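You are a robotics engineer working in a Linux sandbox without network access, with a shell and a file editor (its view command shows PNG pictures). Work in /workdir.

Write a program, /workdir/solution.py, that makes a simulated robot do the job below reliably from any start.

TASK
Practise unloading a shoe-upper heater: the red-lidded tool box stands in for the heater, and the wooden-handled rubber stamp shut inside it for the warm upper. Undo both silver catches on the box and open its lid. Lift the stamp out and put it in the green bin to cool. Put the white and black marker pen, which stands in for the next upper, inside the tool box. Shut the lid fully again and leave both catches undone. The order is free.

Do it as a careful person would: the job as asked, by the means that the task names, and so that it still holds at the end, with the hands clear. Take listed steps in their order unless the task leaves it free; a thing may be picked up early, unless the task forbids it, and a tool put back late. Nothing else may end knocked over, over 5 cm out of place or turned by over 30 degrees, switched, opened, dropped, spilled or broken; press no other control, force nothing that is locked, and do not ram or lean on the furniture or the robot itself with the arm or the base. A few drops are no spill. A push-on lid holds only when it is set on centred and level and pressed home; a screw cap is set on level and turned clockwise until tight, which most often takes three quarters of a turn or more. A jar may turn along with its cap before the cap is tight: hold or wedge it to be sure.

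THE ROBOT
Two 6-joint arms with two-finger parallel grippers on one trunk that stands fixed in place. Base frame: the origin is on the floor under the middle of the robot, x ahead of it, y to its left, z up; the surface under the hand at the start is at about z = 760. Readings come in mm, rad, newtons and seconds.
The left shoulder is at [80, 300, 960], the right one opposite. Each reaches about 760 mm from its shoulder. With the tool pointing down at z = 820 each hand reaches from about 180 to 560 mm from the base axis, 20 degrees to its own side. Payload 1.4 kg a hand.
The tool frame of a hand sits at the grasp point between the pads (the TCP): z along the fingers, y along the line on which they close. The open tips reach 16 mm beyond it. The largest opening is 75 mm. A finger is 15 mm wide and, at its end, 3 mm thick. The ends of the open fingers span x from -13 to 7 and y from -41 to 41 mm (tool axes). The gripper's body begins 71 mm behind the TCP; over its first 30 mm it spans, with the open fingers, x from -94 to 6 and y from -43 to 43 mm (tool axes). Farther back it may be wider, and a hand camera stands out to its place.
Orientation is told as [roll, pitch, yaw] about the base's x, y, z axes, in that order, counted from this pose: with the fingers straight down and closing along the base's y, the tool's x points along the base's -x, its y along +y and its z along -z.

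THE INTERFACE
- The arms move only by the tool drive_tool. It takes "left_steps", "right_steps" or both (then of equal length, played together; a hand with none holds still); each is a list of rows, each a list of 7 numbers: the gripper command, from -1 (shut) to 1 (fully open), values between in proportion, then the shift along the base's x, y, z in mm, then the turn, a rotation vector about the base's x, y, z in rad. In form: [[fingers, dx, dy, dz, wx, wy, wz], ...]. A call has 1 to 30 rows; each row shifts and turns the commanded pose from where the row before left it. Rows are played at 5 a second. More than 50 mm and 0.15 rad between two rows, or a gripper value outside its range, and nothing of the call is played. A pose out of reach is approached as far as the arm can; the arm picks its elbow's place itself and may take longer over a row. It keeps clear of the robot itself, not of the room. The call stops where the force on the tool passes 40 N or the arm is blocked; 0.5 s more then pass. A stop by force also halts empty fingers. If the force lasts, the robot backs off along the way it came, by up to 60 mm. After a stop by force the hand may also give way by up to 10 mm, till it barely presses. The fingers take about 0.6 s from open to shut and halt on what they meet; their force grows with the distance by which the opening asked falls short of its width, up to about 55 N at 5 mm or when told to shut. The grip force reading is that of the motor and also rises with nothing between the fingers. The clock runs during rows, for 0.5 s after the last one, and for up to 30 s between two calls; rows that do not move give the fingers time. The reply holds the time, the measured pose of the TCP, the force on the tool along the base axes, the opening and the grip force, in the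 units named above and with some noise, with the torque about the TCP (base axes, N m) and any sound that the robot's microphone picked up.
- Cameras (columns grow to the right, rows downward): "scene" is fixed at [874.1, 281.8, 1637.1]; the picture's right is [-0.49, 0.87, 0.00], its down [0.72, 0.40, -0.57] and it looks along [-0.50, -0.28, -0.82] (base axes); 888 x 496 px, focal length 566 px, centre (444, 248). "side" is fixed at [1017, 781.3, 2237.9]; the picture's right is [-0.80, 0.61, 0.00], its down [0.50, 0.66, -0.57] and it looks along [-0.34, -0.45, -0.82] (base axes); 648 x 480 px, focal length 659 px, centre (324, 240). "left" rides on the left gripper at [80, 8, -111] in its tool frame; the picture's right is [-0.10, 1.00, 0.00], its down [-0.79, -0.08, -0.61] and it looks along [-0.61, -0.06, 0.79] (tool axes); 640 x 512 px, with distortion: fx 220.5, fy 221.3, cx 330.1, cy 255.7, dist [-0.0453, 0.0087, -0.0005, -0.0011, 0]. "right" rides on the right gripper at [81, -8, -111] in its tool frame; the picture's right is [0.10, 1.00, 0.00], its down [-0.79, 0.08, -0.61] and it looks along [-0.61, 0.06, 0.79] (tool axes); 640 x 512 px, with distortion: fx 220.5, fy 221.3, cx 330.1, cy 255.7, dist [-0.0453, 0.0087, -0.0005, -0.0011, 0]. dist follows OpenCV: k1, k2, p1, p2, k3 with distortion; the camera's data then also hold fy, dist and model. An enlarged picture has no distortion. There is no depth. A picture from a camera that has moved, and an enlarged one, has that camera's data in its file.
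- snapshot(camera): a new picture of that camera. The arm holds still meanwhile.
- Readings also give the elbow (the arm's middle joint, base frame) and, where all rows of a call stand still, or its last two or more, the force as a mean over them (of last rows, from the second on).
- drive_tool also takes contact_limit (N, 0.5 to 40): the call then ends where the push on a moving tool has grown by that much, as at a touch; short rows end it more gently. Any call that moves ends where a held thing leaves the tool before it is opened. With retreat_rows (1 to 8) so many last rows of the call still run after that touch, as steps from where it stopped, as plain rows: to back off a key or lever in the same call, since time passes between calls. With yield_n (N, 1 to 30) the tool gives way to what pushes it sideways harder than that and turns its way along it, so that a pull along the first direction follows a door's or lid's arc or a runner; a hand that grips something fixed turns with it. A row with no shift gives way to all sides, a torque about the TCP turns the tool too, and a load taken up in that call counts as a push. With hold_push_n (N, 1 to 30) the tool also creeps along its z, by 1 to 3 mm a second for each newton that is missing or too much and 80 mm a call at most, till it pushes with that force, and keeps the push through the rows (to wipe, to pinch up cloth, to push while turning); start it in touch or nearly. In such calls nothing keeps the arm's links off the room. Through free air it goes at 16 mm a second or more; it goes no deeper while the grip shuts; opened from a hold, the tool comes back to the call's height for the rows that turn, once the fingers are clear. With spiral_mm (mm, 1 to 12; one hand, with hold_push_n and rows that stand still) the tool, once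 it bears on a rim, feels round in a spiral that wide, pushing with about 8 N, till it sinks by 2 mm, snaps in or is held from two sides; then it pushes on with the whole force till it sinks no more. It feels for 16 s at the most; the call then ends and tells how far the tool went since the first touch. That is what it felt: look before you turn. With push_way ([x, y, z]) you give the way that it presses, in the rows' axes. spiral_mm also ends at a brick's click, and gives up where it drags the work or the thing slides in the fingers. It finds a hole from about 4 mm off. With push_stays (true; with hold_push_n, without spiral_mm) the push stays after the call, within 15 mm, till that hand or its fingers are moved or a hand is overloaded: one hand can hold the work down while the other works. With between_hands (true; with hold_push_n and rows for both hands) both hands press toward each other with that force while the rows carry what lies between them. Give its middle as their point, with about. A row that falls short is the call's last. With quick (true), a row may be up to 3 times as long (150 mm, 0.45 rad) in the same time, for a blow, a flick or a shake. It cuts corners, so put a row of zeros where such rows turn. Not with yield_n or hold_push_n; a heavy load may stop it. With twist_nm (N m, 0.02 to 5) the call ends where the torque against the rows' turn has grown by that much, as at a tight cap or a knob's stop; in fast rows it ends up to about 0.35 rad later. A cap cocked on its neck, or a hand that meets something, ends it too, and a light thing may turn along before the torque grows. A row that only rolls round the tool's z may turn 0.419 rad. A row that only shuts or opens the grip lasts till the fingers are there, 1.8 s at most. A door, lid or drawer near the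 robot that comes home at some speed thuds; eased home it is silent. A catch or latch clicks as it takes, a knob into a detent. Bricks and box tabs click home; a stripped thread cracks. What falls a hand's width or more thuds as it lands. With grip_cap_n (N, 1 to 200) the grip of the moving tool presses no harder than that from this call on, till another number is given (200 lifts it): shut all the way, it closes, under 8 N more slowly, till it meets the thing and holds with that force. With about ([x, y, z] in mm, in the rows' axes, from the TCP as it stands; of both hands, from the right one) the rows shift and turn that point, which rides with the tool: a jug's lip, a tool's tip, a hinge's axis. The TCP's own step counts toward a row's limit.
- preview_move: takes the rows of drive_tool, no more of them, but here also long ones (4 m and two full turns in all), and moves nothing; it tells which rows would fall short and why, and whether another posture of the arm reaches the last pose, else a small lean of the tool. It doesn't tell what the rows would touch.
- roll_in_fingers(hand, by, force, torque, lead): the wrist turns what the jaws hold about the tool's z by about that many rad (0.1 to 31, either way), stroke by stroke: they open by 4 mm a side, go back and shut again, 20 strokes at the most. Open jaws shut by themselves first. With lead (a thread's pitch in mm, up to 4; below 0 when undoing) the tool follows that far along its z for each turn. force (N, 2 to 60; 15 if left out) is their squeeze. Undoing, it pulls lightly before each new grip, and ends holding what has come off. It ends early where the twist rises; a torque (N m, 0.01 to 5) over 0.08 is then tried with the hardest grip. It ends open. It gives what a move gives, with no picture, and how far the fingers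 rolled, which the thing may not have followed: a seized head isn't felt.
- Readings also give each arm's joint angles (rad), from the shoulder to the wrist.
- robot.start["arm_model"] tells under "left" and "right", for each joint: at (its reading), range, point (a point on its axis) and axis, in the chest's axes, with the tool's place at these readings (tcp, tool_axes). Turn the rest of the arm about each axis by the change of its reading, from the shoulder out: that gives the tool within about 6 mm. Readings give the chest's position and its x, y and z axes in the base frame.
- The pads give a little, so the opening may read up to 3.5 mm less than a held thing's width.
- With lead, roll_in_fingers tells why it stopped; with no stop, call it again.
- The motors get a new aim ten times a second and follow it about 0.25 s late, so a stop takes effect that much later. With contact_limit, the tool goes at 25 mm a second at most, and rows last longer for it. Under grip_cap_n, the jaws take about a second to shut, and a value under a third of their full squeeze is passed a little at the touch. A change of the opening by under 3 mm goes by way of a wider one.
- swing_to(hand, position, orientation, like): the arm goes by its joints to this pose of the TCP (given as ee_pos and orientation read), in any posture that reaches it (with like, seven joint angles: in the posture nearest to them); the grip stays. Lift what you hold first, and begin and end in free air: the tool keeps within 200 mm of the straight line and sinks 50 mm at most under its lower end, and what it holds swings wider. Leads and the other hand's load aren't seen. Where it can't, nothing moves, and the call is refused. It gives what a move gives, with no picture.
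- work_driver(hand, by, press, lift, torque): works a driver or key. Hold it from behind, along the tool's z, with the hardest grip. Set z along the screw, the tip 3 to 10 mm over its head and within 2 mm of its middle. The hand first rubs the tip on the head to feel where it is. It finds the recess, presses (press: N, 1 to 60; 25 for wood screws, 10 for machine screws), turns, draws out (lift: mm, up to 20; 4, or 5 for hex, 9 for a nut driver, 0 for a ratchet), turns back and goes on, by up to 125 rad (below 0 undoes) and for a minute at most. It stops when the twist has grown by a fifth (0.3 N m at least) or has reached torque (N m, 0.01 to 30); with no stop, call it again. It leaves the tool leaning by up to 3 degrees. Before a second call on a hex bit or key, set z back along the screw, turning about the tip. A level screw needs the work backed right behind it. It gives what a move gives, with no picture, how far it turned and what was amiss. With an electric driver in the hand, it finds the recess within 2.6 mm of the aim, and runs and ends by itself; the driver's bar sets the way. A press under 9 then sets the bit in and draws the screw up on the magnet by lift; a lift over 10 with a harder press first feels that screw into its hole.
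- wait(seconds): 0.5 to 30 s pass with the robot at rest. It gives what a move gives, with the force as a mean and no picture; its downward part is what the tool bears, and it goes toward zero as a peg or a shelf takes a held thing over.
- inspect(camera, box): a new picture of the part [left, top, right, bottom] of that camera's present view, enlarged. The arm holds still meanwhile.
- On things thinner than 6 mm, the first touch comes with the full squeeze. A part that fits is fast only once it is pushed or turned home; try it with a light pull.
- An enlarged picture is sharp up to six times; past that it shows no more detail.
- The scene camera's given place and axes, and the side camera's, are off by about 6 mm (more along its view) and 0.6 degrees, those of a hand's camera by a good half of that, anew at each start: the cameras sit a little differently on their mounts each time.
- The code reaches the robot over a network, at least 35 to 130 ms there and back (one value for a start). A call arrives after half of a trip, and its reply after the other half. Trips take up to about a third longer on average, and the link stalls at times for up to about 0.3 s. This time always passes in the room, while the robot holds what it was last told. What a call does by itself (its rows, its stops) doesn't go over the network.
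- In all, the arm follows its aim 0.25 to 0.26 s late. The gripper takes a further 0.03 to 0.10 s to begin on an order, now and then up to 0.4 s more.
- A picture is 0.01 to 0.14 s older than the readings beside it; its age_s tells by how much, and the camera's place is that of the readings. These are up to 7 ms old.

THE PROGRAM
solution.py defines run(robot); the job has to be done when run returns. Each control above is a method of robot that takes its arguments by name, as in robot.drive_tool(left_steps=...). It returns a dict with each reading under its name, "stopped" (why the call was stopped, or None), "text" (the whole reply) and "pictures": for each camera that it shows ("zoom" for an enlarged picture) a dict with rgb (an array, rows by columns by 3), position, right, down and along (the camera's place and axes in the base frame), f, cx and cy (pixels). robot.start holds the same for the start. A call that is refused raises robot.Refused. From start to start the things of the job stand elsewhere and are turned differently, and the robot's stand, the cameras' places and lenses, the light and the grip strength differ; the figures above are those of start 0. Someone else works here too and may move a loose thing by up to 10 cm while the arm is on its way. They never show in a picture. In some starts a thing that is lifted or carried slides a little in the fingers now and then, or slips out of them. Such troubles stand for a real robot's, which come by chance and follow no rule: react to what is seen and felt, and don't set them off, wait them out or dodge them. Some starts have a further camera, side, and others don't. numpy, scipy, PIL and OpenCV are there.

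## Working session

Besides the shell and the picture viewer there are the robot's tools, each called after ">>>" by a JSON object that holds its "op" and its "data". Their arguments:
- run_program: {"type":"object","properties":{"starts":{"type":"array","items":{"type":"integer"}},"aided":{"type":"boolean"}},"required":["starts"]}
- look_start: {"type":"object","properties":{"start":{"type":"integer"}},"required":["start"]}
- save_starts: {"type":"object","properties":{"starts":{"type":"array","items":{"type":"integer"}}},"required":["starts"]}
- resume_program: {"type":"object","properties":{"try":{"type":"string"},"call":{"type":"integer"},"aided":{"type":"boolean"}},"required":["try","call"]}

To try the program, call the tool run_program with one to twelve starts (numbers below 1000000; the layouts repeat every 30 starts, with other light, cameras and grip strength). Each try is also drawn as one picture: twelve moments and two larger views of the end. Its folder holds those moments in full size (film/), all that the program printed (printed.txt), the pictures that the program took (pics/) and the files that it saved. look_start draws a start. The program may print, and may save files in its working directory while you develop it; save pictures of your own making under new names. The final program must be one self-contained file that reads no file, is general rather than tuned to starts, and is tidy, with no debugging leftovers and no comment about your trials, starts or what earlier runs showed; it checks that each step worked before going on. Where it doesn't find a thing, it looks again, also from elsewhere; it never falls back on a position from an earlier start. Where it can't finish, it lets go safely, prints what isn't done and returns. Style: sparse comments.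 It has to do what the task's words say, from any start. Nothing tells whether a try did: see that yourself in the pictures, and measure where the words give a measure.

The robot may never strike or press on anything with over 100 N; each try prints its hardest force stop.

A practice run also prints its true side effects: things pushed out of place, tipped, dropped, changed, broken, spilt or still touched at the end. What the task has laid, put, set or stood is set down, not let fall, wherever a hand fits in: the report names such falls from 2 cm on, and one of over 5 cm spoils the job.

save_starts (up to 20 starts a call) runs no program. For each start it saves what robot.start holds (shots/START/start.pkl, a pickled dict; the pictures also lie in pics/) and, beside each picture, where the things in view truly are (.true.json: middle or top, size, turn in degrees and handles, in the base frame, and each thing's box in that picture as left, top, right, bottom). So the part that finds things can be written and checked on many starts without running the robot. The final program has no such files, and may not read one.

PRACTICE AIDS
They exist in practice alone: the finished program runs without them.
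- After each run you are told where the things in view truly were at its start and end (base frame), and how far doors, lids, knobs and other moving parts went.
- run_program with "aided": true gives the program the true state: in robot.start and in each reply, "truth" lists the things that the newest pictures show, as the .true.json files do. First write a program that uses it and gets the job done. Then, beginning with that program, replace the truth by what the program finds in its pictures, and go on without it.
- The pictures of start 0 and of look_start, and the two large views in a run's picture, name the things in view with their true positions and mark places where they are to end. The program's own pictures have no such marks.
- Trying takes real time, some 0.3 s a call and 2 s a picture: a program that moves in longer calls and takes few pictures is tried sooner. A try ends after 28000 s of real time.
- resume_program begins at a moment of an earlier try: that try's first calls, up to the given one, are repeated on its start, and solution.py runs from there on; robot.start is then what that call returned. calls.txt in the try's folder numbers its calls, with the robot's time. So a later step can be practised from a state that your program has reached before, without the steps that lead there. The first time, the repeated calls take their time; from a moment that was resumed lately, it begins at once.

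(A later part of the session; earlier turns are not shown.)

```bash
cd /workdir; cat src/things.py src/grasps.py src/job.py src/dbg.py
```

```text
def against_flanks(channel, cell, operation):
    """A channel over what is left of it once narrow light or dark stripes are wiped out."""
    disc = cv2.getStructuringElement(cv2.MORPH_ELLIPSE, (int(18 / cell) * 2 + 1,) * 2)
    return (channel + 8) / (cv2.morphologyEx(channel, operation, disc) + 8)


def pen_white(rgb, cell, on_bench):
    pale = ramp(np.ptp(rgb, axis=-1) / (rgb.max(-1) + 1), 0.36, 0.2)
    return pale * ramp(against_flanks(rgb[..., 2], cell, cv2.MORPH_OPEN), 1.3, 1.9) * ramp(rgb.max(-1), 70, 100)


def pen_black(rgb, cell, on_bench):
    warmth = (rgb[..., :2].max(-1) - rgb[..., 2]) / (rgb.max(-1) + 15)
    grey = ramp(warmth / np.clip(np.percentile(warmth, 65), 0.2, 0.45), 0.7, 0.35) * ramp(warmth, -0.4, -0.25)
    darker = ramp(against_flanks(rgb[..., 0], cell, cv2.MORPH_CLOSE), 0.75, 0.55)
    return grey * ramp(rgb.max(-1), 170, 110) * np.where(on_bench, 1, (1 + darker) / 2)


def stamp_wood(rgb, cell, on_bench):
    wood = woodness(rgb)
    hue = (rgb[..., 1] - rgb[..., 2]) / np.maximum(rgb[..., 0] - rgb[..., 2], 1)
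    bench = on_bench & (wood > 0.9)
    usual = np.median(hue[bench]) if bench.mean() > 0.2 else 0.66
    return wood * np.where(on_bench, ramp(usual - hue, 0.06, 0.14), 1)


def bin_green(rgb, cell, on_bench):
    r, g, b = np.moveaxis(rgb, -1, 0)
    return ramp((g - r) / (g + 12), -0.03, 0.06) * ramp((g - b) / (g + 12), 0.1, 0.2)


def cuboid(low, high):
    return np.array(grid(*zip(low, high)), float).T


def turned_part(profile, axis):
    a = np.arange(12) * np.pi / 6
    return np.roll(np.vstack([np.c_[np.full(12, at), r * np.cos(a), r * np.sin(a)] for at, r in profile]), axis, 1)


def grid(*values):
    return [a.ravel() for a in np.meshgrid(*values, indexing="ij")]


class Shape:
    """parts: convex pieces by colour; rests: the poses in which it can lie; balls: its bulk; widths: in a sound grip."""

    def __init__(self, name, size, parts, rests, balls=(), widths=None):
        self.name, self.size, self.parts, self.rests = name, size, parts, rests
        self.balls, self.widths = np.array(balls, float), widths


PEN = Shape(
    "marker pen", 70,
    {pen_white: [turned_part([(-59, 8.3), (21, 8.3)], 0)],
     pen_black: [turned_part([(24, 9), (66, 9)], 0), turned_part([(-68, 7), (-62, 7)], 0)]},
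    [pose(p=[0, 0, 9])], [[x, 0, 0, 9] for x in range(-60, 61, 15)], (11, 22))
STAMP = Shape(
    "stamp", 50,
    {stamp_wood: [cuboid([-30, -15.5, -35], [30, 15.5, -17]), turned_part([(-17, 8), (0, 6.5)], 2),
                  turned_part([(0, 6.5), (17, 14), (24, 15), (32, 12.5), (38.5, 4)], 2)]},
    [pose(p=[0, 0, 39]), pose(turn([np.pi / 2, 0, 0]), [0, 0, 16]), pose(turn([0, 1.95, 0]), [0, 0, 23])],
    [[x, y, -29, 10] for x in (-22, 0, 22) for y in (-7, 7)] + [[0, 0, -5, 9], [0, 0, 23, 16]], (8, 40))
BIN = Shape(
    "green bin", 100,
    {bin_green: [cuboid([-48, -70, -35], [48, 68, -3]), cuboid([-54, 66, -10], [54, 74, 35]),
                 cuboid([-54, -72, -10], [-47, 74, 35]), cuboid([47, -72, -10], [54, 74, 35])]},
    [pose(p=[0, 0, 35])])
BIN_HALF, BIN_HEIGHT, FLOOR = np.array([55.0, 75.0]), 70.0, 4.0


def first_hit(blocks, eye, rays):
    """How far each ray runs before it meets a block."""
    nearest = np.full(rays.shape[:-1], np.inf)
    for into, half in blocks:
        start, way = apply(into, eye), rays @ into[:3, :3].T + 1e-9
        t0, t1 = (-half - start) / way, (half - start) / way
        enter, leave = np.minimum(t0, t1).max(-1), np.maximum(t0, t1).min(-1)
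        nearest = np.where((enter < leave) & (enter > 0), np.minimum(nearest, enter), nearest)
    return nearest


def evidence_for(shape, view, points, cell, blocks):
    """For each colour of a shape, from -1 to 1, whether a grid of points shows it; 0 where they are hidden."""
    pixels = view.project(points)
    hit = first_hit(blocks, view.eye, unit(points - view.eye))
    shown = view.shows(pixels, 1) & (hit > np.linalg.norm(points - view.eye, axis=-1))
    on_bench = ndimage.binary_dilation(np.isinf(hit), iterations=int(6 / cell))
    rgb = view.sample(pixels)
    return [np.float32((2 * colour(rgb, cell, on_bench) - 1) * shown) for colour in shape.parts], shown


def silhouette(pieces, size):
    mask = np.zeros((size, size), np.uint8)
    for pixels in pieces:
        cv2.fillConvexPoly(mask, cv2.convexHull(np.int32((pixels + size // 2) * 16)), 1, cv2.LINE_8, 4)
    return mask


def fringe(mask, cell):
    away = cv2.distanceTransform(1 - mask, cv2.DIST_L2, 3) * cell
    return (away > 3.5) & (away < 14)


class Patch:
    """The part of a view round a point, straightened and to scale."""

    def __init__(self, shape, view, point, blocks):
        self.shape, self.cell, self.size = shape, shape.size / 55, 181
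        self.into = inverse(pose(axes(point - view.eye, view.T[:3, 1]), view.eye))
        distance = np.linalg.norm(point - view.eye)
        self.focal = distance / self.cell
        u, v = np.meshgrid(*[np.arange(self.size) - self.size // 2] * 2)
        rays = unit(np.stack([u, v, np.full(u.shape, self.focal)], -1)) @ self.into[:3, :3]
        depth = np.minimum(distance, (TABLE_Z + 10 - view.eye[2]) / np.minimum(rays[..., 2:], -1e-3))
        self.evidence, self.shown = evidence_for(shape, view, view.eye + rays * depth, self.cell, blocks)
        self.weight = min(1.0, 300 / distance)

    def masks(self, T):
        local = [[apply(self.into @ T, piece) for piece in pieces] for pieces in self.shape.parts.values()]
        masks = [silhouette([p[:, :2] / p[:, 2:] * self.focal for p in pieces], self.size) for pieces in local]
        return [mask * (sum(masks) == 1) for mask in masks]

    def score(self, T):
        return self.weight * sum(cv2.mean(e, mask)[0] * cv2.countNonZero(mask) for e, mask in zip(self.evidence, self.masks(T)))

    def tally(self, T):
        """For each colour: the area that shows it as expected, the area that shows or spills over, the whole area."""
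        leeway = np.stack(grid([0, -3, 3, -6, 6], [0, -3, 3, -6, 6]), 1) @ self.into[:2, :3]
        masks = self.masks(max(shifted(T, leeway), key=self.score))
        around = fringe(np.max(masks, 0), self.cell)
        return self.weight * np.array([
            [(e[mask > 0] >= 0).sum() - (~self.shown[mask > 0]).sum(),
             self.shown[mask > 0].sum() + (e[around & fringe(mask, self.cell)] > 0).sum(), mask.sum()]
            for e, mask in zip(self.evidence, masks)])


def resting(place, rest):
    return pose(turn([0, 0, place[2]]), [place[0], place[1], TABLE_Z]) @ rest


def likely_places(shape, views, blocks, middle, reach):
    """Peaks of the match between the views, laid flat on the bench, and the shape from above."""
    cell = shape.size / 20
    x, y = np.meshgrid(*[np.arange(m - reach - shape.size, m + reach + shape.size, cell) for m in middle[:2]])
    points = np.stack([x, y, np.full(x.shape, TABLE_Z + min(rest[2, 3] for rest in shape.rests))], -1)
    evidence = sum(np.array(evidence_for(shape, view, points, cell, blocks)[0]).clip(0) for view in views)
    yaws, scores = np.radians(np.arange(0, 360, 10)), []
    for yaw in yaws:
        T = resting([0, 0, yaw], shape.rests[0])
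        masks = [silhouette([apply(T, piece)[:, :2] / cell for piece in pieces], 53) for pieces in shape.parts.values()]
        scores.append(sum(cv2.filter2D(e, -1, np.float32(mask - 0.6 * fringe(mask, cell))) for e, mask in zip(evidence, masks)))
    best = np.max(scores, 0) * (np.hypot(x - middle[0], y - middle[1]) < reach)
    peaks = np.argwhere((best == ndimage.maximum_filter(best, 25)) & (best > 0.3 * best.max()) & (best > 0))
    peaks = sorted(map(tuple, peaks), key=lambda peak: -best[peak])[:5]
    return [np.array([x[peak], y[peak], yaws[np.argmax([score[peak] for score in scores])]]) for peak in peaks]


def climb(score, place, steps, size):
    best = score(place)
    ways = np.array([[1, 0, 0], [0, 1, 0], [0.7, 0.7, 0], [0.7, -0.7, 0], [0, 0, 1.5 / size]])
    for step in steps:
        for _ in range(8):
            tries = place + step * np.vstack([ways, -ways])
            scores = [score(p) for p in tries]
            if max(scores) <= best:
                break
            best, place = max(scores), tries[np.argmax(scores)]
    return best, place


def fit_shape(shape, views, blocks, guess, rests, yaws, least_match):
    """The pose near a guess that covers a thing's colours best, and from 0 to 1 how surely it is that thing."""
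    floor = FLOOR * (distance_to(blocks, np.r_[guess[:2], TABLE_Z + 2]) < 0) * UP
    patches = [Patch(shape, view, resting(guess, shape.rests[-1])[:3, 3] + floor, blocks) for view in views]
    fits = []
    for rest in rests:
        def score(place):
            T = shifted(resting(place, rest), floor)
            return sum(patch.score(T) for patch in patches)

        _, place = max((climb(score, guess + [0, 0, yaw], (9, 4), shape.size) for yaw in yaws), key=lambda fit: fit[0])
        value, place = climb(score, place, (2, 0.7), shape.size)
        fits.append((value * (1.0 if rest is shape.rests[0] else 0.9), shifted(resting(place, rest), floor)))
    value, T = max(fits, key=lambda fit: fit[0])
    right, shown, whole = sum(patch.tally(T) for patch in patches).T
    match, share = np.exp(np.log((right + 0.03 * whole) / (shown + 0.06 * whole)).mean()), right.sum() / whole.sum()
    note(f"   {shape.name} {T[:3, 3]} match {match:.2f} share {share:.2f}", [int(fit[0]) for fit in fits], level=2, cand=(T, match, share))
    return T, match * share ** 0.3 * (match > least_match and share > 0.2)


def find(shape, views, blocks, middle, reach, last=None):
    """The pose of a thing at rest within reach of a point, or None. Its last pose has a head start."""
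    yaws = [0.0] if len(shape.parts) > 1 else np.arange(8) * np.pi / 4
    fits = [(None, 1e-9)] + [fit_shape(shape, views, blocks, guess, shape.rests, yaws, 0.64)
                             for guess in likely_places(shape, views, blocks, middle, reach)]
    if last is not None:
        rest = max(shape.rests, key=lambda rest: np.abs(rest[2, :3]) @ np.abs(last[2, :3]))
        level = np.abs(rest[2, ::2]).argmin() * 2
        yaw = np.arctan2(*last[1::-1, level]) - np.arctan2(*rest[1::-1, level])
        T, sureness = fit_shape(shape, views, blocks, np.r_[last[:2, 3], yaw], [rest], [0.0], 0.55)
        fits.append((T, 1.2 * sureness))
    return max(fits, key=lambda fit: fit[1])[0]
TIP = np.array([3.0, 0.0, 16.0])
KNOB = np.array([0.0, 0.0, 23.0])
KNOB_IN_TOOL = np.array([-6.0, 0.0, 1.0])


def with_tip(R, point, tip=TIP):
    return pose(R, point - (R @ np.asarray(tip, float)[..., None])[..., 0])


def euler(order, *degrees):
    angles = np.stack(np.broadcast_arrays(*degrees), -1)
    return Rotation.from_euler(order, angles.reshape(-1, 3), degrees=True).as_matrix().reshape(angles.shape + (3,))


def leaning(tilt, heading, roll=0.0):
    """Tool axes tilted from straight down toward a heading (from +y toward -x), the camera behind unless rolled."""
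    return euler("ZXZ", heading, tilt, roll) @ axes(-UP, [-1, 0, 0])


def lowest_fingertip(R, opening):
    return (R @ cuboid([-4, -opening / 2 - 2.5, 16], [6, opening / 2 + 2.5, 16]).T)[..., 2, :].min(-1)


def on_bar(along, pitch, lean, flip, depth=None):
    """Tool poses on a bar along x; without a depth, the fingertips end 8 mm below its axis."""
    R = euler("XYZ", lean, pitch, flip) @ axes(-UP, [0, 1, 0])
    back = (8 + lowest_fingertip(R, 17)) / R[:, 2, 2] if depth is None else np.full(len(R), 16.0 - depth)
    return pose(R, np.outer(along, [1, 0, 0]) - R[..., 2] * back[:, None])


def pen_grasps(T):
    """Tool poses on a lying pen, their cost, and the pen's pose in the tool once the jaws have turned it square."""
    along, pitch, lean, flip, skew = grid([-52, -42, -22, 0, 22, 42, 52], [*range(-50, 51, 10), -55, -45, 45, 55],
                                          np.arange(-25, 26, 5), [0, 180], np.arange(-30, 31, 10))
    hold, spot = on_bar(along, pitch, lean, flip), np.outer(along, [1, 0, 0])
    cost = ((np.abs(along) - 20) / 25) ** 2 + (pitch / 60) ** 2 + (lean / 13) ** 2 + (skew / 20) ** 2
    return (T @ with_tip(euler("ZXZ", skew, 0, 0), spot, spot) @ hold, cost,
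            inverse(hold) @ pose(euler("XYZ", lean, 0, 0)))


def stamp_grasps(T):
    tilt, heading, roll = grid(np.arange(0, 56, 5), np.arange(0, 360, 10), np.arange(-180, 180, 30))
    R = leaning(tilt, heading, roll)
    knob = apply(T, KNOB)
    grasps = with_tip(R, knob + UP * 3 * (T[2, 2] < 0.7), KNOB_IN_TOOL)
    return grasps, (tilt / 45) ** 2 + (R[:, 2, 1] / 0.5) ** 2, inverse(grasps) @ T


GRASPS = {PEN: pen_grasps, STAMP: stamp_grasps}


def places_for(held, spots, spot_cost, carried):
    """Poses of a held thing, now with the axes carried, when it is set down on spots, and their cost."""
    leans = np.arange(-30, 31, 10) if held.shape is PEN else [0]
    k, yaw, lean = grid(np.arange(len(spots)), np.arange(0, 360, 7.5), leans)
    R = euler("ZXZ", yaw, lean, 0)
    if held.shape is STAMP:
        up = UP if carried[2, 2] > 0.6 else unit(carried[2] * [1, 1, 0])
        R = R @ axes(up, np.cross(up, [0.3, 0.5, 0.8])).T
    height = -(held.shape.balls[:, :3] @ R[:, 2].T - held.shape.balls[:, 3:]).min(0)
    tools = pose(R) @ inverse(held.in_tool)
    height = np.maximum(height, -tools[:, 2, 3] - lowest_fingertip(tools[:, :3, :3], held.shape.widths[1]))
    return pose(R, spots[k] + np.outer(height, UP)), spot_cost[k] + (lean / 30) ** 2


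def ways_up(T, heights):
    """For each pose, first the way straight up from it, then the way back along the fingers."""
    back = UP - (T[:, :3, 2] * [1, 1, 0]) / np.maximum(-T[:, 2:3, 2], 0.6)
    return np.concatenate([np.stack([shifted(T, height * way) for height in heights], 1) for way in (UP, back)])
class Job:
    """Each task picks its next step from what is seen and held, so that a failed step is simply made up for."""

    def __init__(self, robot):
        self.scene = Scene(robot)
        self.rig = self.scene.rig
        self.surveyed = False

    def holder(self):
        """The hand that still holds something; an empty one is opened."""
        rig = self.rig
        for hand, held in rig.held.items():
            if held and not grips(rig, hand, held.shape):
                self.scene.lose(held.shape, rig.tool(hand))
                rig.held[hand] = None
            if not rig.held[hand] and rig.asked[hand] < FULL_OPENING:
                rig.set_fingers(hand, FULL_OPENING)
        return next((hand for hand in SIDE if rig.held[hand]), None)

    def undo_catches(self):
        if self.scene.box_is_aside:
            slide_box(self.scene, self.scene.home)
        for x in CATCH_X[::-1]:
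            undo_catch(self.scene, x)

    def open_box(self):
        self.undo_catches()
        open_lid(self.scene)

    def pen_cost(self, lid):
        return min(option[0].min() for option in grasp_options(self.scene, PEN, lid))

    def look_round(self, holder):
        if not self.surveyed:
            self.scene.survey()
            self.surveyed = True
        if self.scene.where[BIN] is None:
            self.scene.seek(BIN)
        return True

    def lay_pen_ready(self, holder):
        """Moves the pen if the open lid would be in the way of grasping it; for that the box may have to go aside."""
        scene = self.scene
        if holder:
            put(scene, holder, on_bench)
        elif scene.where[PEN] is None:
            scene.seek(PEN)
        elif scene.lid_is_open or scene.pen_is_in_box() or self.pen_cost(LID_OPEN) < min(self.pen_cost(0) + 2, CRAMPED):
            return True
        elif self.pen_cost(0) > CRAMPED and not scene.box_is_aside:
            slide_box(scene, scene.home @ pose(p=[-88, -10, 0]))
        else:
            pick(scene, PEN)

    def unload(self, holder):
        scene = self.scene
        if holder:
            put(scene, holder, in_bin)
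        elif scene.set_down[STAMP] and scene.stamp_is_in_bin():
            return True
        elif not scene.lid_is_open:
            self.open_box()
        elif scene.where[STAMP] is None:
            scene.seek(STAMP)
        else:
            pick(scene, STAMP)

    def load(self, holder):
        scene = self.scene
        if scene.set_down[PEN] and scene.pen_is_in_box():
            return True
        elif not scene.lid_is_open:
            if self.lay_pen_ready(holder):
                self.open_box()
        elif holder == "right":
            pass_pen(scene, holder)
        elif holder:
            put(scene, holder, in_box)
        elif scene.where[PEN] is None:
            scene.seek(PEN)
        elif self.pen_cost(LID_OPEN) > CRAMPED and not scene.pen_is_in_box():
            shut_lid(scene)
        else:
            pick(scene, PEN)

    def close_box(self, holder):
        if self.scene.lid_is_open:
            shut_lid(self.scene)
        self.undo_catches()
        if self.scene.lid_is_ajar():
            open_lid(self.scene)
            shut_lid(self.scene)
            raise Trouble("the lid stood ajar")
        return True

    def let_go(self, holder):
        if not holder:
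            return True
        try:
            put(self.scene, holder, on_bench)
        except Trouble:
            if self.holder():
                put_below(self.scene, holder)

    def stand_clear(self, holder):
        for hand in SIDE:
            self.scene.swing(hand, REST)
        return True

    def attempt(self, task, step):
        """Repeats a step until it tells that its task is done, or has failed too often."""
        if skipped(task): return True
        troubles = 0
        for _ in range(25):
            try:
                checkpoint(self, task)
                if step(self.holder()):
                    return True
            except (Trouble, ValueError, self.rig.robot.Refused) as trouble:
                print(f"While {task}: {trouble}.")
                note("TROUBLE", trouble)
                troubles += 1
                if troubles == 5:
                    break
        print(f"Not done: {task}.")
        return False

    def work(self):
        if self.attempt("finding the tool box and the green bin", self.look_round):
            for task, step in (("laying the marker pen within reach", self.lay_pen_ready),
                               ("moving the stamp from the tool box to the green bin", self.unload),
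                               ("putting the marker pen in the tool box", self.load),
                               ("shutting the lid with both catches undone", self.close_box)):
                if not self.attempt(task, step) and not self.attempt("setting down what is held", self.let_go):
                    print("Not done: the rest of the job.")
                    return
        else:
            print("Not done: the whole job.")
        self.attempt("taking the hands clear", self.stand_clear)
import pickle, time
np.set_printoptions(precision=1, suppress=True, linewidth=170)
DBG = dict(views=[], calls=[], truth={}, out=open('notes.txt', 'w'), n=0)
def note(*a, level=1, view=None, camera=None, rig=None, cand=None):
    if view is not None:
        DBG['views'].append(dict(n=DBG['n'], camera=camera, T=view.T.copy(), box=rig.belief.box, lid=rig.belief.lid, fitted=getattr(view,'fitted',None),
            q={h: rig.joints(h) for h in SIDE}, op={h: rig.opening(h) for h in SIDE}, load={h: bulk_of(rig.held[h]) for h in SIDE}))
        return
    print(DBG['n'], *a, file=DBG['out'], flush=True)
    if level < 1: print(*a)
class Recorder:
    def __init__(s, robot):
        s.r = robot; s.start = robot.start; s.Refused = robot.Refused; s.keep('start', {}, robot.start)
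    def keep(s, name, kw, o):
        for t in o.get('truth', []): DBG['truth'][t['name']] = t
        c = {k: v for k, v in o.items() if k != 'pictures'}
        c['pictures'] = {k: {a: b for a, b in p.items() if a != 'rgb'} for k, p in o.get('pictures', {}).items()}
        DBG['calls'].append((name, kw, c))
        if o.get('heard'): note('heard', o['heard'])
        if o.get('stopped'): note('stopped', o['stopped'])
    def __getattr__(s, name):
        def f(**kw):
            o = getattr(s.r, name)(**kw); DBG['n'] += 1; s.keep(name, kw, o); return o
        return f
def dump():
    pickle.dump({k: DBG[k] for k in ('views', 'calls')}, open('log.pkl', 'wb'))
TN = {'marker pen': 'marker pen', 'stamp': 'rubber stamp', 'green bin': 'counting bin'}
def off(scene, shape):
    T = scene.where[shape]; t = DBG['truth'].get(TN[shape.name])
    if T is None: return None
    s = f"{apply(inverse(scene.box), T[:3, 3])} up {T[2,2]:.1f}"
    if t: s += f" err {T[:3, 3] - t['centre']} yaw {(np.degrees(np.arctan2(T[1, 0], T[0, 0])) - t['yaw'] + 90) % 180 - 90:.0f}"
    return s
def truth(scene):
    T = DBG['truth']; b = scene.box
    s = f"box {b[:2, 3]} {np.degrees(np.arctan2(b[1, 0], b[0, 0])):.1f}"
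    if 'tool box lid' in T and 'tool box' in T:
        a = np.radians(T['tool box']['yaw']); p = np.array(T['tool box lid']['pivot'])[:2] - 106 * np.array([-np.sin(a), np.cos(a)])
        s += f" true {p} {T['tool box']['yaw']} " + str([T[n]['now'] for n in ['left tool box catch', 'right tool box catch', 'tool box lid'] if n in T])
    return s
def note_lid(st, tag):
    rig, h = st.rig, st.hand
    if DBG.get('lidpics'): rig.robot.snapshot(camera='scene')
    T = inverse(st.scene.box) @ rig.tool(h); tip = apply(T, [0, -np.sign(T[2, 1]) * rig.opening(h) / 2, 16]); e = tip - st.depth() * T[:3, 2] - HINGE
    note('@', tag, 'tip', tip, 'depth', st.depth(), f'a {np.degrees(np.arctan2(e[2], -e[1])):.1f}', 'lag', (rig.lag(h) @ st.scene.box[:3, :3])[1:], rig.opening(h), truth(st.scene) if DBG.get('lidpics') else '')
BYSHAPE = ('where', 'lost_at', 'set_down')
class Done(BaseException): pass
def skipped(task):
    if DBG.get('resume') not in (None, task): return True
    DBG['resume'] = None
def checkpoint(job, task):
    DBG['task'] = task; checkpoint0(job); DBG['steps'] -= 1
    if DBG['steps'] < 0: raise Done
def checkpoint0(job):
    rig, sc = job.rig, job.scene; r = rig.robot
    st = dict(n=DBG['n'], task=DBG['task'], job={k: v for k, v in job.__dict__.items() if k not in ('rig', 'scene')},
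              scene={k: v for k, v in sc.__dict__.items() if k not in ('rig', 'belief', 'bench_views') + BYSHAPE}, byshape={k: {s.name: T for s, T in getattr(sc, k).items()} for k in BYSHAPE},
              rig={k: v for k, v in rig.__dict__.items() if k not in ('belief', 'robot', 'held', 'now')}, now={k: v for k, v in rig.now.items() if k != 'pictures'},
              held={h: v and (v.shape.name, *v[1:]) for h, v in rig.held.items()}, belief=rig.belief.__dict__)
    pickle.dump(st, open(f"{DBG['n']}.ckpt", 'wb')); note('== checkpoint')
    if getattr(sc, 'bench_views', None) and not DBG.get('bv'): DBG['bv'] = 1; pickle.dump([v.__dict__ for v in sc.bench_views], open('bv.pkl', 'wb'))
def restore(robot, folder, n):
    import os
    st = pickle.load(open(f'/workdir/runs/{folder}/{n}.ckpt', 'rb')); S = {s.name: s for s in (PEN, STAMP, BIN)}
    r = Recorder(robot); r.start = dict(st['now'], pictures={c: None for c in st['rig']['fixed_cameras']}); job = Job(r); DBG['n'] = n
    job.__dict__.update(st['job']); job.scene.__dict__.update(st['scene']); job.rig.__dict__.update(st['rig']); job.rig.belief.__dict__.update(st['belief'])
    for a, d in st['byshape'].items(): setattr(job.scene, a, {S[k]: T for k, T in d.items()})
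    DBG['resume'] = st['task']; job.rig.held = {h: v and Held(S[v[0]], *v[1:]) for h, v in st['held'].items()}
    if os.path.exists(f'/workdir/runs/{folder}/bv.pkl'):
        for d in pickle.load(open(f'/workdir/runs/{folder}/bv.pkl', 'rb')):
            v = View.__new__(View); v.__dict__.update(d); job.scene.bench_views.append(v)
    return job
```

```bash
cd /workdir; cat src/carry.py; cat src/kin.py
```

```text
GRIP_FORCE = 35
STOPS_ABOVE = (0, 32, 90)
CRAMPED = 10.0


def clearance_for(shape):
    return shape.widths[1] + 20


def rate_ways(space, tools, cost):
    """Costs of the ways down to tool poses; those that the hand already stands over come cheaper."""
    moves = ways_up(tools, (8, *STOPS_ABOVE[1:]))
    now = space.rig.tool(space.hand)
    away = np.linalg.norm(moves[:, 1:, :3, 3] - now[:3, 3], axis=-1).min(1) / 30
    away += np.linalg.norm(moves[:, 0, :3, :3] - now[:3, :3], axis=(1, 2)) / 0.4
    cost = np.tile(cost, 2) + np.minimum(away, 1.0)
    roomy = space.rate(moves, cost, 1, 8)
    return roomy if np.isfinite(roomy.min()) else space.rate(moves, cost, -2, 0) + CRAMPED


def grasp_options(scene, shape, lid=None):
    """For each hand: the costs of the grasps on a thing, the hand, the ways down to them and the thing in the tool."""
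    grasps, cost, in_tool = GRASPS[shape](scene.where[shape])
    options = []
    for hand in SIDE:
        space = scene.space(hand, lid, shape)
        space.opening, space.load = clearance_for(shape), None
        options.append((rate_ways(space, grasps, cost), hand, ways_up(grasps, STOPS_ABOVE), np.tile(in_tool, (2, 1, 1))))
    return options


def place_option(scene, hand, held, places, cost, lid=None):
    tools = places @ inverse(held.in_tool)
    space = scene.space(hand, lid, held.shape)
    space.opening, space.load = clearance_for(held.shape) - 8, bulk_of(held)
    return rate_ways(space, tools, cost), hand, ways_up(tools, STOPS_ABOVE)


def in_bin(scene, hand, held, carried):
    x, y = grid([-8, 0, 8], [-24, -12, 0, 12, 24])
    spots = apply(scene.where[BIN], np.c_[x, y, 0 * x + FLOOR - BIN_HEIGHT / 2])
    return place_option(scene, hand, held, *places_for(held, spots, (x / 10) ** 2 + (y / 25) ** 2, carried))


def in_box(scene, hand, held, carried):
    x, y = grid(np.arange(-75, 76, 25), np.arange(-30, 46, 15))
    spots = apply(scene.box, np.c_[x, y, 0 * x + FLOOR])
    return place_option(scene, hand, held, *places_for(held, spots, (x / 200) ** 2 + (y / 100) ** 2, carried))


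def on_bench(scene, hand, held, carried):
    """Bare places beside the box that stay within reach when its lid is open."""
    x, y = grid(np.arange(240, 421, 15), np.arange(-90, 226, 15))
    places, cost = places_for(held, apply(scene.box, np.c_[x, y, 0 * x]), np.hypot(x - 290, y - 130) / 100, carried)
    cost = cost + np.maximum(np.linalg.norm(places[:, :2, 3] - arm_root(hand)[:2], axis=1) - 560, 0) / 50
    keep = joints_for(hand, places @ inverse(held.in_tool))[1] > 0.15
    places, cost = places[keep], cost[keep]
    footprint = np.stack(grid(np.linspace(-1.15, 1.15, 9) * held.shape.size, [-24, 0, 24], [0]), 1)
    points = footprint @ np.swapaxes(places[:, :3, :3], 1, 2) + places[:, None, :3, 3]
    points[..., 2] = TABLE_Z
    cost = cost + 12 * (1 - scene.bareness(points)).mean(1)
    return place_option(scene, hand, held, places, cost, LID_OPEN)


def plan_grasp(scene, shape):
    options = grasp_options(scene, shape)
    if shape is STAMP:
        for costs, hand, ways, in_tool in options:
            onward, total = {}, np.full(len(costs), np.inf)
            for k in np.argsort(costs):
                if costs[k] >= total.min() or len(onward) > 15:
                    break
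                lie = tuple(in_tool[k, :3, 2].round(2) + 0.0)
                if lie not in onward:
                    onward[lie] = in_bin(scene, hand, Held(shape, in_tool[k]), scene.where[shape][:3, :3])[0].min() - 1
                total[k] = costs[k] + onward[lie]
            costs[:] = total
    if all(np.isinf(option[0].min()) for option in options):
        scene.lose(shape, scene.where[shape])
    k, hand, ways, in_tool = cheapest(options, f"the {shape.name} can't be grasped where it lies")
    note("   grasp", hand, k, in_tool[k, :3, 3], "z", ways[k, 0, :3, 2] @ scene.box[:3, :3] * 10, "y", ways[k, 0, :3, 1] @ scene.box[:3, :3] * 10)
    return hand, ways[k], in_tool[k]


def approach(scene, plan, shapes):
    """Brings a hand down a planned way to its last stop, looking and planning anew at each."""
    stop = None
    for _ in range(7):
        hand, way, *rest = plan()
        shift, angle = gap_between(scene.rig.tool(hand), way[stop or 2])
        stop = stop - 1 if stop and shift < 22 and angle < 0.3 else 2
        if stop == 0:
            scene.rig.settle(hand, way[1])
            return (hand, way, *rest)
        if stop == 1:
            if not scene.rig.held[hand]:
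                scene.rig.set_fingers(hand, clearance_for(shapes[-1]))
            scene.rig.glide(hand, way[1], 15)
        else:
            scene.reach(hand, way[2])
        scene.look_again(hand, shapes, forget=stop == 2)
        if scene.where[shapes[-1]] is None:
            raise Trouble(f"the {shapes[-1].name} is no longer where it was")
    raise Trouble(f"the hand doesn't get over the {shapes[-1].name}")


def grips(rig, hand, shape):
    return shape.widths[0] < rig.opening(hand) < shape.widths[1]


def pick(scene, shape):
    rig = scene.rig
    hand, way, in_tool = approach(scene, lambda: plan_grasp(scene, shape), (BIN, shape))
    rig.glide(hand, way[0], 8)
    if scene.where[shape][2, 3] < TABLE_Z + 30:
        rig.track(hand, [shifted(way[0], -2 * UP)], -1.5 * UP)
    else:
        rig.settle(hand, way[0], 2)
    note("down", (rig.tool(hand) - way[0])[:3, 3])
    rig.set_fingers(hand, 0, GRIP_FORCE)
    note("gripped", rig.opening(hand), (rig.tool(hand) - way[0])[:3, 3])
    if not grips(rig, hand, shape):
        rig.set_fingers(hand, clearance_for(shape))
        rig.glide(hand, way[2], 15)
        raise Trouble(f"the grip missed the {shape.name}")
    rig.held[hand], scene.where[shape], scene.set_down[shape] = Held(shape, in_tool), None, False
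    rig.glide(hand, way[2], 15)


def put(scene, hand, destination):
    """Sets down what a hand holds, lets go once it bears, and looks where it has come to rest."""
    rig, held = scene.rig, scene.rig.held[hand]
    carried = (rig.tool(hand) @ held.in_tool)[:3, :3]

    def plan():
        k, _, ways = cheapest([destination(scene, hand, held, carried)], f"there is no way to set the {held.shape.name} down")
        note("   place", apply(inverse(scene.box) @ ways[k, 0], held.in_tool[:3, 3]), "z", ways[k, 0, :3, 2] @ scene.box[:3, :3] * 10, "y", ways[k, 0, :3, 1] @ scene.box[:3, :3] * 10)
        return hand, ways[k]

    _, way = approach(scene, plan, (BIN,))
    rig.glide(hand, way[0], 8)
    rig.track(hand, [shifted(way[0], -3 * UP)], -1.0 * UP)
    note("set down", (rig.tool(hand) - way[0])[:3, 3], rig.lag(hand))
    if rig.tool(hand)[2, 3] > way[0, 2, 3] + 18:
        rig.glide(hand, way[2], 15)
        raise Trouble(f"the {held.shape.name} met something on its way down")
    rig.set_fingers(hand, 0, 5)
    rig.release(hand, clearance_for(held.shape) - 8)
    scene.where[held.shape], scene.set_down[held.shape] = way[0] @ held.in_tool, True
    rig.glide(hand, way[2], 12)
    rig.set_fingers(hand, FULL_OPENING)
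    scene.look_again(hand, (BIN, held.shape))


def put_below(scene, hand):
    """Lowers what a hand holds onto whatever is under it."""
    rig, shape = scene.rig, scene.rig.held[hand].shape
    way = shifted(rig.tool(hand), np.outer(np.arange(0, 600, 3), -UP))
    q, slack = joints_for(hand, way)
    lowest = way[((slack > 0) & (scene.space(hand).gap(q) > 0)).argmin()]
    rig.glide(hand, lowest, 8)
    rig.release(hand, clearance_for(shape))
    scene.lose(shape, lowest)
    rig.glide(hand, way[0])


def plan_handover(scene, giver):
    """Poses of both tools with the pen between them over the box, and the pen's pose in the taker."""
    taker, in_giver = other(giver), scene.rig.held[giver].in_tool
    along, pitch, lean, flip = grid(np.arange(-48, 49, 8), [10, 20], [-125, -105, -90, 90, 105, 125], [0, 180])
    takes = on_bar(along, np.where(flip, 1, -1) * pitch, lean, flip, 13)
    given, radii = tool_balls(30)[:, :3], tool_balls(30)[:, 3]
    room = np.array([(np.linalg.norm(apply(in_giver @ T, tool_balls(50)[:, :3])[:, None] - given, axis=-1)
                      - radii[:, None] - radii).min() for T in takes])
    cost = (along / 40) ** 2 + ((np.abs(lean) - 90) / 40) ** 2 + np.where(room > 6, np.maximum(16 - room, 0) / 6, np.inf)
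    best = [k for side in (-1, 1) for way in (0, 180)
            for k in np.argsort(np.where((np.sign(lean) == side) & (flip == way), cost, np.inf))[:2]]
    k, x, y, z, yaw, rise, roll = grid(best, [60, 130], [-70, -20], [190, 240], np.arange(0, 360, 20),
                                       np.arange(-40, 41, 20), np.arange(-80, 81, 20))
    pens = scene.box @ pose(euler("ZYX", yaw, rise, roll), np.c_[x, y, z])
    moves = {giver: (pens @ inverse(in_giver))[:, None] @ pose(p=np.outer([0, -70], UP)),
             taker: (pens @ takes[k])[:, None] @ pose(p=np.outer([0, -70], UP))}
    cost = cost[k] + (rise / 60) ** 2 + (z - 190) / 100
    for hand in SIDE:
        q, slack = joints_for(hand, moves[hand])
        cost = np.where(slack.min(1) > 0.15, cost + np.linalg.norm((q[:, 0] - REST) * JOINT_COST, axis=1), np.inf)
    picks = np.argsort(cost)[:600]
    cost = cost[picks] + sum(scene.space(hand).rate(moves[hand][picks], np.zeros(len(picks)), 25, 25) for hand in SIDE)
    for n in picks[np.argsort(cost)[:np.isfinite(cost).sum()]]:
        (a, ra), (b, rb) = (arm_balls(hand, joints_for(hand, moves[hand][n, 0])[0], 30) for hand in SIDE)
        if (np.linalg.norm(a[FINGERS:, None] - b[FINGERS:], axis=-1) - ra[FINGERS:, None] - rb[FINGERS:]).min() > 20:
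            note("handover", [v[k[n]] for v in (along, pitch, lean, flip, room.round())], [v[n] for v in (x, y, z, yaw, rise, roll)])
            return moves[giver][n], moves[taker][n], inverse(takes[k[n]]) @ pose(euler("XYZ", lean[k[n]], 0, 0))
    raise Trouble("the hands can't meet to pass the pen")


def pass_pen(scene, giver):
    rig, taker = scene.rig, other(giver)
    (give, give_back), (take, take_back), in_taker = plan_handover(scene, giver)
    scene.reach(giver, give)
    rig.look(giver)
    rig.settle(giver, give)
    scene.swing(taker, joints_for(taker, take_back)[0])
    rig.look(taker)
    rig.set_fingers(taker, 50)
    take = rig.tool(giver) @ inverse(give) @ take
    rig.glide(taker, take)
    rig.settle(taker, take, 2)
    rig.set_fingers(taker, 0, GRIP_FORCE)
    note("taken", rig.opening(taker), rig.opening(giver), rig.lag(taker), rig.lag(giver))
    if not grips(rig, taker, PEN):
        rig.set_fingers(taker, 50)
        rig.glide(taker, take_back, 20)
        raise Trouble("the other hand missed the pen")
    rig.held[taker] = Held(PEN, in_taker)
    rig.release(giver, 32)
    rig.glide(giver, give_back, 20)
    rig.set_fingers(giver, FULL_OPENING)


def slide_box(scene, goal):
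    """Slides the shut box over the bench by its handle."""
    rig = scene.rig
    along, pitch, lean, flip = grid([-45, 0, 45], np.arange(-50, 51, 10), np.arange(-30, 31, 10), [0, 180])
    grasps = shifted(on_bar(along, pitch, lean, flip), HANDLE)
    moves = np.stack([box @ shifted(grasps, height * UP) for box in (scene.box, goal) for height in (0, 45)], 1)
    cost = np.abs(along) / 60 + (pitch / 40) ** 2 + (lean / 10) ** 2
    k, hand = cheapest([(scene.space(hand).rate(moves, cost), hand) for hand in SIDE], "the box's handle is out of reach")
    grasp, above = grasps[k], shifted(grasps[k], 45 * UP)
    note("slide", hand, along[k], pitch[k], lean[k], flip[k])
    scene.come_to_box(hand, scene.box @ above)
    rig.glide(hand, scene.box @ grasp)
    rig.settle(hand, scene.box @ grasp, 2)
    rig.set_fingers(hand, 0, GRIP_FORCE)
    in_tool = inverse(rig.tool(hand)) @ scene.box
    note("handle", rig.opening(hand), rig.lag(hand))
    try:
        for force in (3, 4.5, 6):
            way = (goal - rig.tool(hand) @ in_tool)[:3] @ [*HANDLE, 1] * [1, 1, 0]
            if np.linalg.norm(way) < 10 or rig.opening(hand) < 10:
                break
            rig.glide(hand, goal @ inverse(in_tool), 8, force * unit(way))
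            note("slid", rig.opening(hand), rig.lag(hand), (goal - rig.tool(hand) @ in_tool)[:3, 3])
    finally:
        box = rig.tool(hand) @ in_tool @ pose(p=HANDLE)
        scene.belief.reset("box", [*box[:2, 3], np.arctan2(box[1, 0], box[0, 0])], [12, 12, 0.04])
        rig.track(hand, [rig.tool(hand)])
        rig.release(hand, FULL_OPENING)
        rig.glide(hand, shifted(rig.tool(hand), 45 * UP))
        scene.read_lid(hand)
    if gap_between(scene.box, goal)[0] > 20:
        raise Trouble("the tool box didn't slide as meant")
from collections import namedtuple
from itertools import product

import cv2
import numpy as np
from scipy import ndimage
from scipy.sparse import csgraph
from scipy.spatial.transform import Rotation

SIDE = {"left": 1.0, "right": -1.0}
UPPER_ARM, FOREARM, FOREARM_BEND, WRIST_LINK = 264.0, 252.2, 0.2402, 74.0
WRIST_IN_TOOL = np.array([-44.0, 0.0, -166.3])
JOINT_LOW = np.array([-2.583, -1.536, 0.035, -1.536, 0.035, -2.059])
JOINT_HIGH = np.array([3.019, 2.059, 3.054, 1.536, 3.107, 2.059])
UP = np.array([0.0, 0.0, 1.0])


def unit(v):
    v = np.asarray(v, float)
    return v / np.maximum(np.linalg.norm(v, axis=-1, keepdims=True), 1e-9)


def turn(rotvec):
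    return Rotation.from_rotvec(rotvec).as_matrix()


def turn_of(R):
    return Rotation.from_matrix(R).as_rotvec()


def pose(R=np.eye(3), p=np.zeros(3)):
    R, p = np.asarray(R, float), np.asarray(p, float)
    T = np.zeros(np.broadcast_shapes(R.shape[:-2], p.shape[:-1]) + (4, 4))
    T[..., :3, :3], T[..., :3, 3], T[..., 3, 3] = R, p, 1
    return T


def inverse(T):
    R = np.swapaxes(T[..., :3, :3], -1, -2)
    return pose(R, -(R @ T[..., :3, 3:])[..., 0])


def apply(T, points):
    return np.asarray(points, float) @ T[:3, :3].T + T[:3, 3]


def shifted(T, by):
    return pose(T[..., :3, :3], T[..., :3, 3] + by)


def axes(z, y):
    """Tool axes with the fingers along z, closing as nearly as possible along y."""
    z = unit(z)
    x = unit(np.cross(y, z))
    return np.stack(np.broadcast_arrays(x, np.cross(z, x), z), -1)


def arm_root(hand):
    return np.array([60.0, 300.0 * SIDE[hand], 960.0])


def arm_frames(hand, q):
    """Poses of the upper arm, forearm, wrist link and tool, each with z along the link."""
    q = np.asarray(q, float)
    s = SIDE[hand]
    az = -s * q[..., 0]
    zero = np.zeros_like(az)
    out = np.stack([np.cos(az), np.sin(az), zero], -1)
    across = np.stack([-np.sin(az), np.cos(az), zero], -1)

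    def link(angle):
        sin, cos = np.sin(angle)[..., None], np.cos(angle)[..., None]
        return np.stack([cos * out - sin * UP, across, sin * out + cos * UP], -1)

    upper = link(q[..., 1])
    fore = link(q[..., 1] + q[..., 2] - FOREARM_BEND)
    wrist = link(q[..., 1] + q[..., 2] + q[..., 3])
    shoulder = arm_root(hand) + 20 * out
    elbow = shoulder + UPPER_ARM * upper[..., 2]
    centre = elbow + FOREARM * fore[..., 2] + WRIST_LINK * wrist[..., 2]
    yaw, roll = (s * (q[..., 4] - np.pi / 2))[..., None], (-s * q[..., 5])[..., None]
    z = np.cos(yaw) * wrist[..., 2] + np.sin(yaw) * across
    y0 = np.cos(yaw) * across - np.sin(yaw) * wrist[..., 2]
    x = np.cos(roll) * wrist[..., 0] + np.sin(roll) * y0
    tool = np.stack([x, np.cross(z, x), z], -1)
    return (pose(upper, shoulder), pose(fore, elbow), pose(wrist, centre),
            pose(tool, centre - tool @ WRIST_IN_TOOL))


def tool_pose(hand, q):
    return arm_frames(hand, q)[3]


def joints_for(hand, T):
    """Elbow-up joint angles for tool poses, and how far (rad) they keep from any limit."""
    s = SIDE[hand]
    R = T[..., :3, :3]
    centre = T[..., :3, 3] + R @ WRIST_IN_TOOL - arm_root(hand)
    az = np.arctan2(centre[..., 1], centre[..., 0])
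    zero = np.zeros_like(az)
    out = np.stack([np.cos(az), np.sin(az), zero], -1)
    across = np.stack([-np.sin(az), np.cos(az), zero], -1)
    z = R[..., 2]
    pitch = np.arctan2((z * out).sum(-1), z[..., 2])
    pitch = np.where(pitch < -1.0, pitch + 2 * np.pi, pitch)
    yaw = np.arcsin(np.clip((z * across).sum(-1), -1, 1))
    x0 = np.cos(pitch)[..., None] * out - np.sin(pitch)[..., None] * UP
    roll = np.arctan2((R[..., 0] * np.cross(z, x0)).sum(-1), (R[..., 0] * x0).sum(-1))
    radius = np.hypot(centre[..., 0], centre[..., 1])
    r = radius - 20 - WRIST_LINK * np.sin(pitch)
    h = centre[..., 2] - WRIST_LINK * np.cos(pitch)
    cos = (r * r + h * h - UPPER_ARM ** 2 - FOREARM ** 2) / (2 * UPPER_ARM * FOREARM)
    bend = np.arccos(np.clip(cos, -1, 1))
    lift = np.arctan2(r, h) - np.arctan2(FOREARM * np.sin(bend), UPPER_ARM + FOREARM * np.cos(bend))
    elbow = bend + FOREARM_BEND
    q = np.stack([-s * az, lift, elbow, pitch - lift - elbow, np.pi / 2 + s * yaw, -s * roll], -1)
    slack = np.minimum(q - JOINT_LOW, JOINT_HIGH - q).min(-1)
    slack = np.minimum(slack, np.where(cos > 1, -0.25 - (cos - 1), bend - 0.25))
    return q, np.minimum(slack, (radius - 60) / 200)
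```

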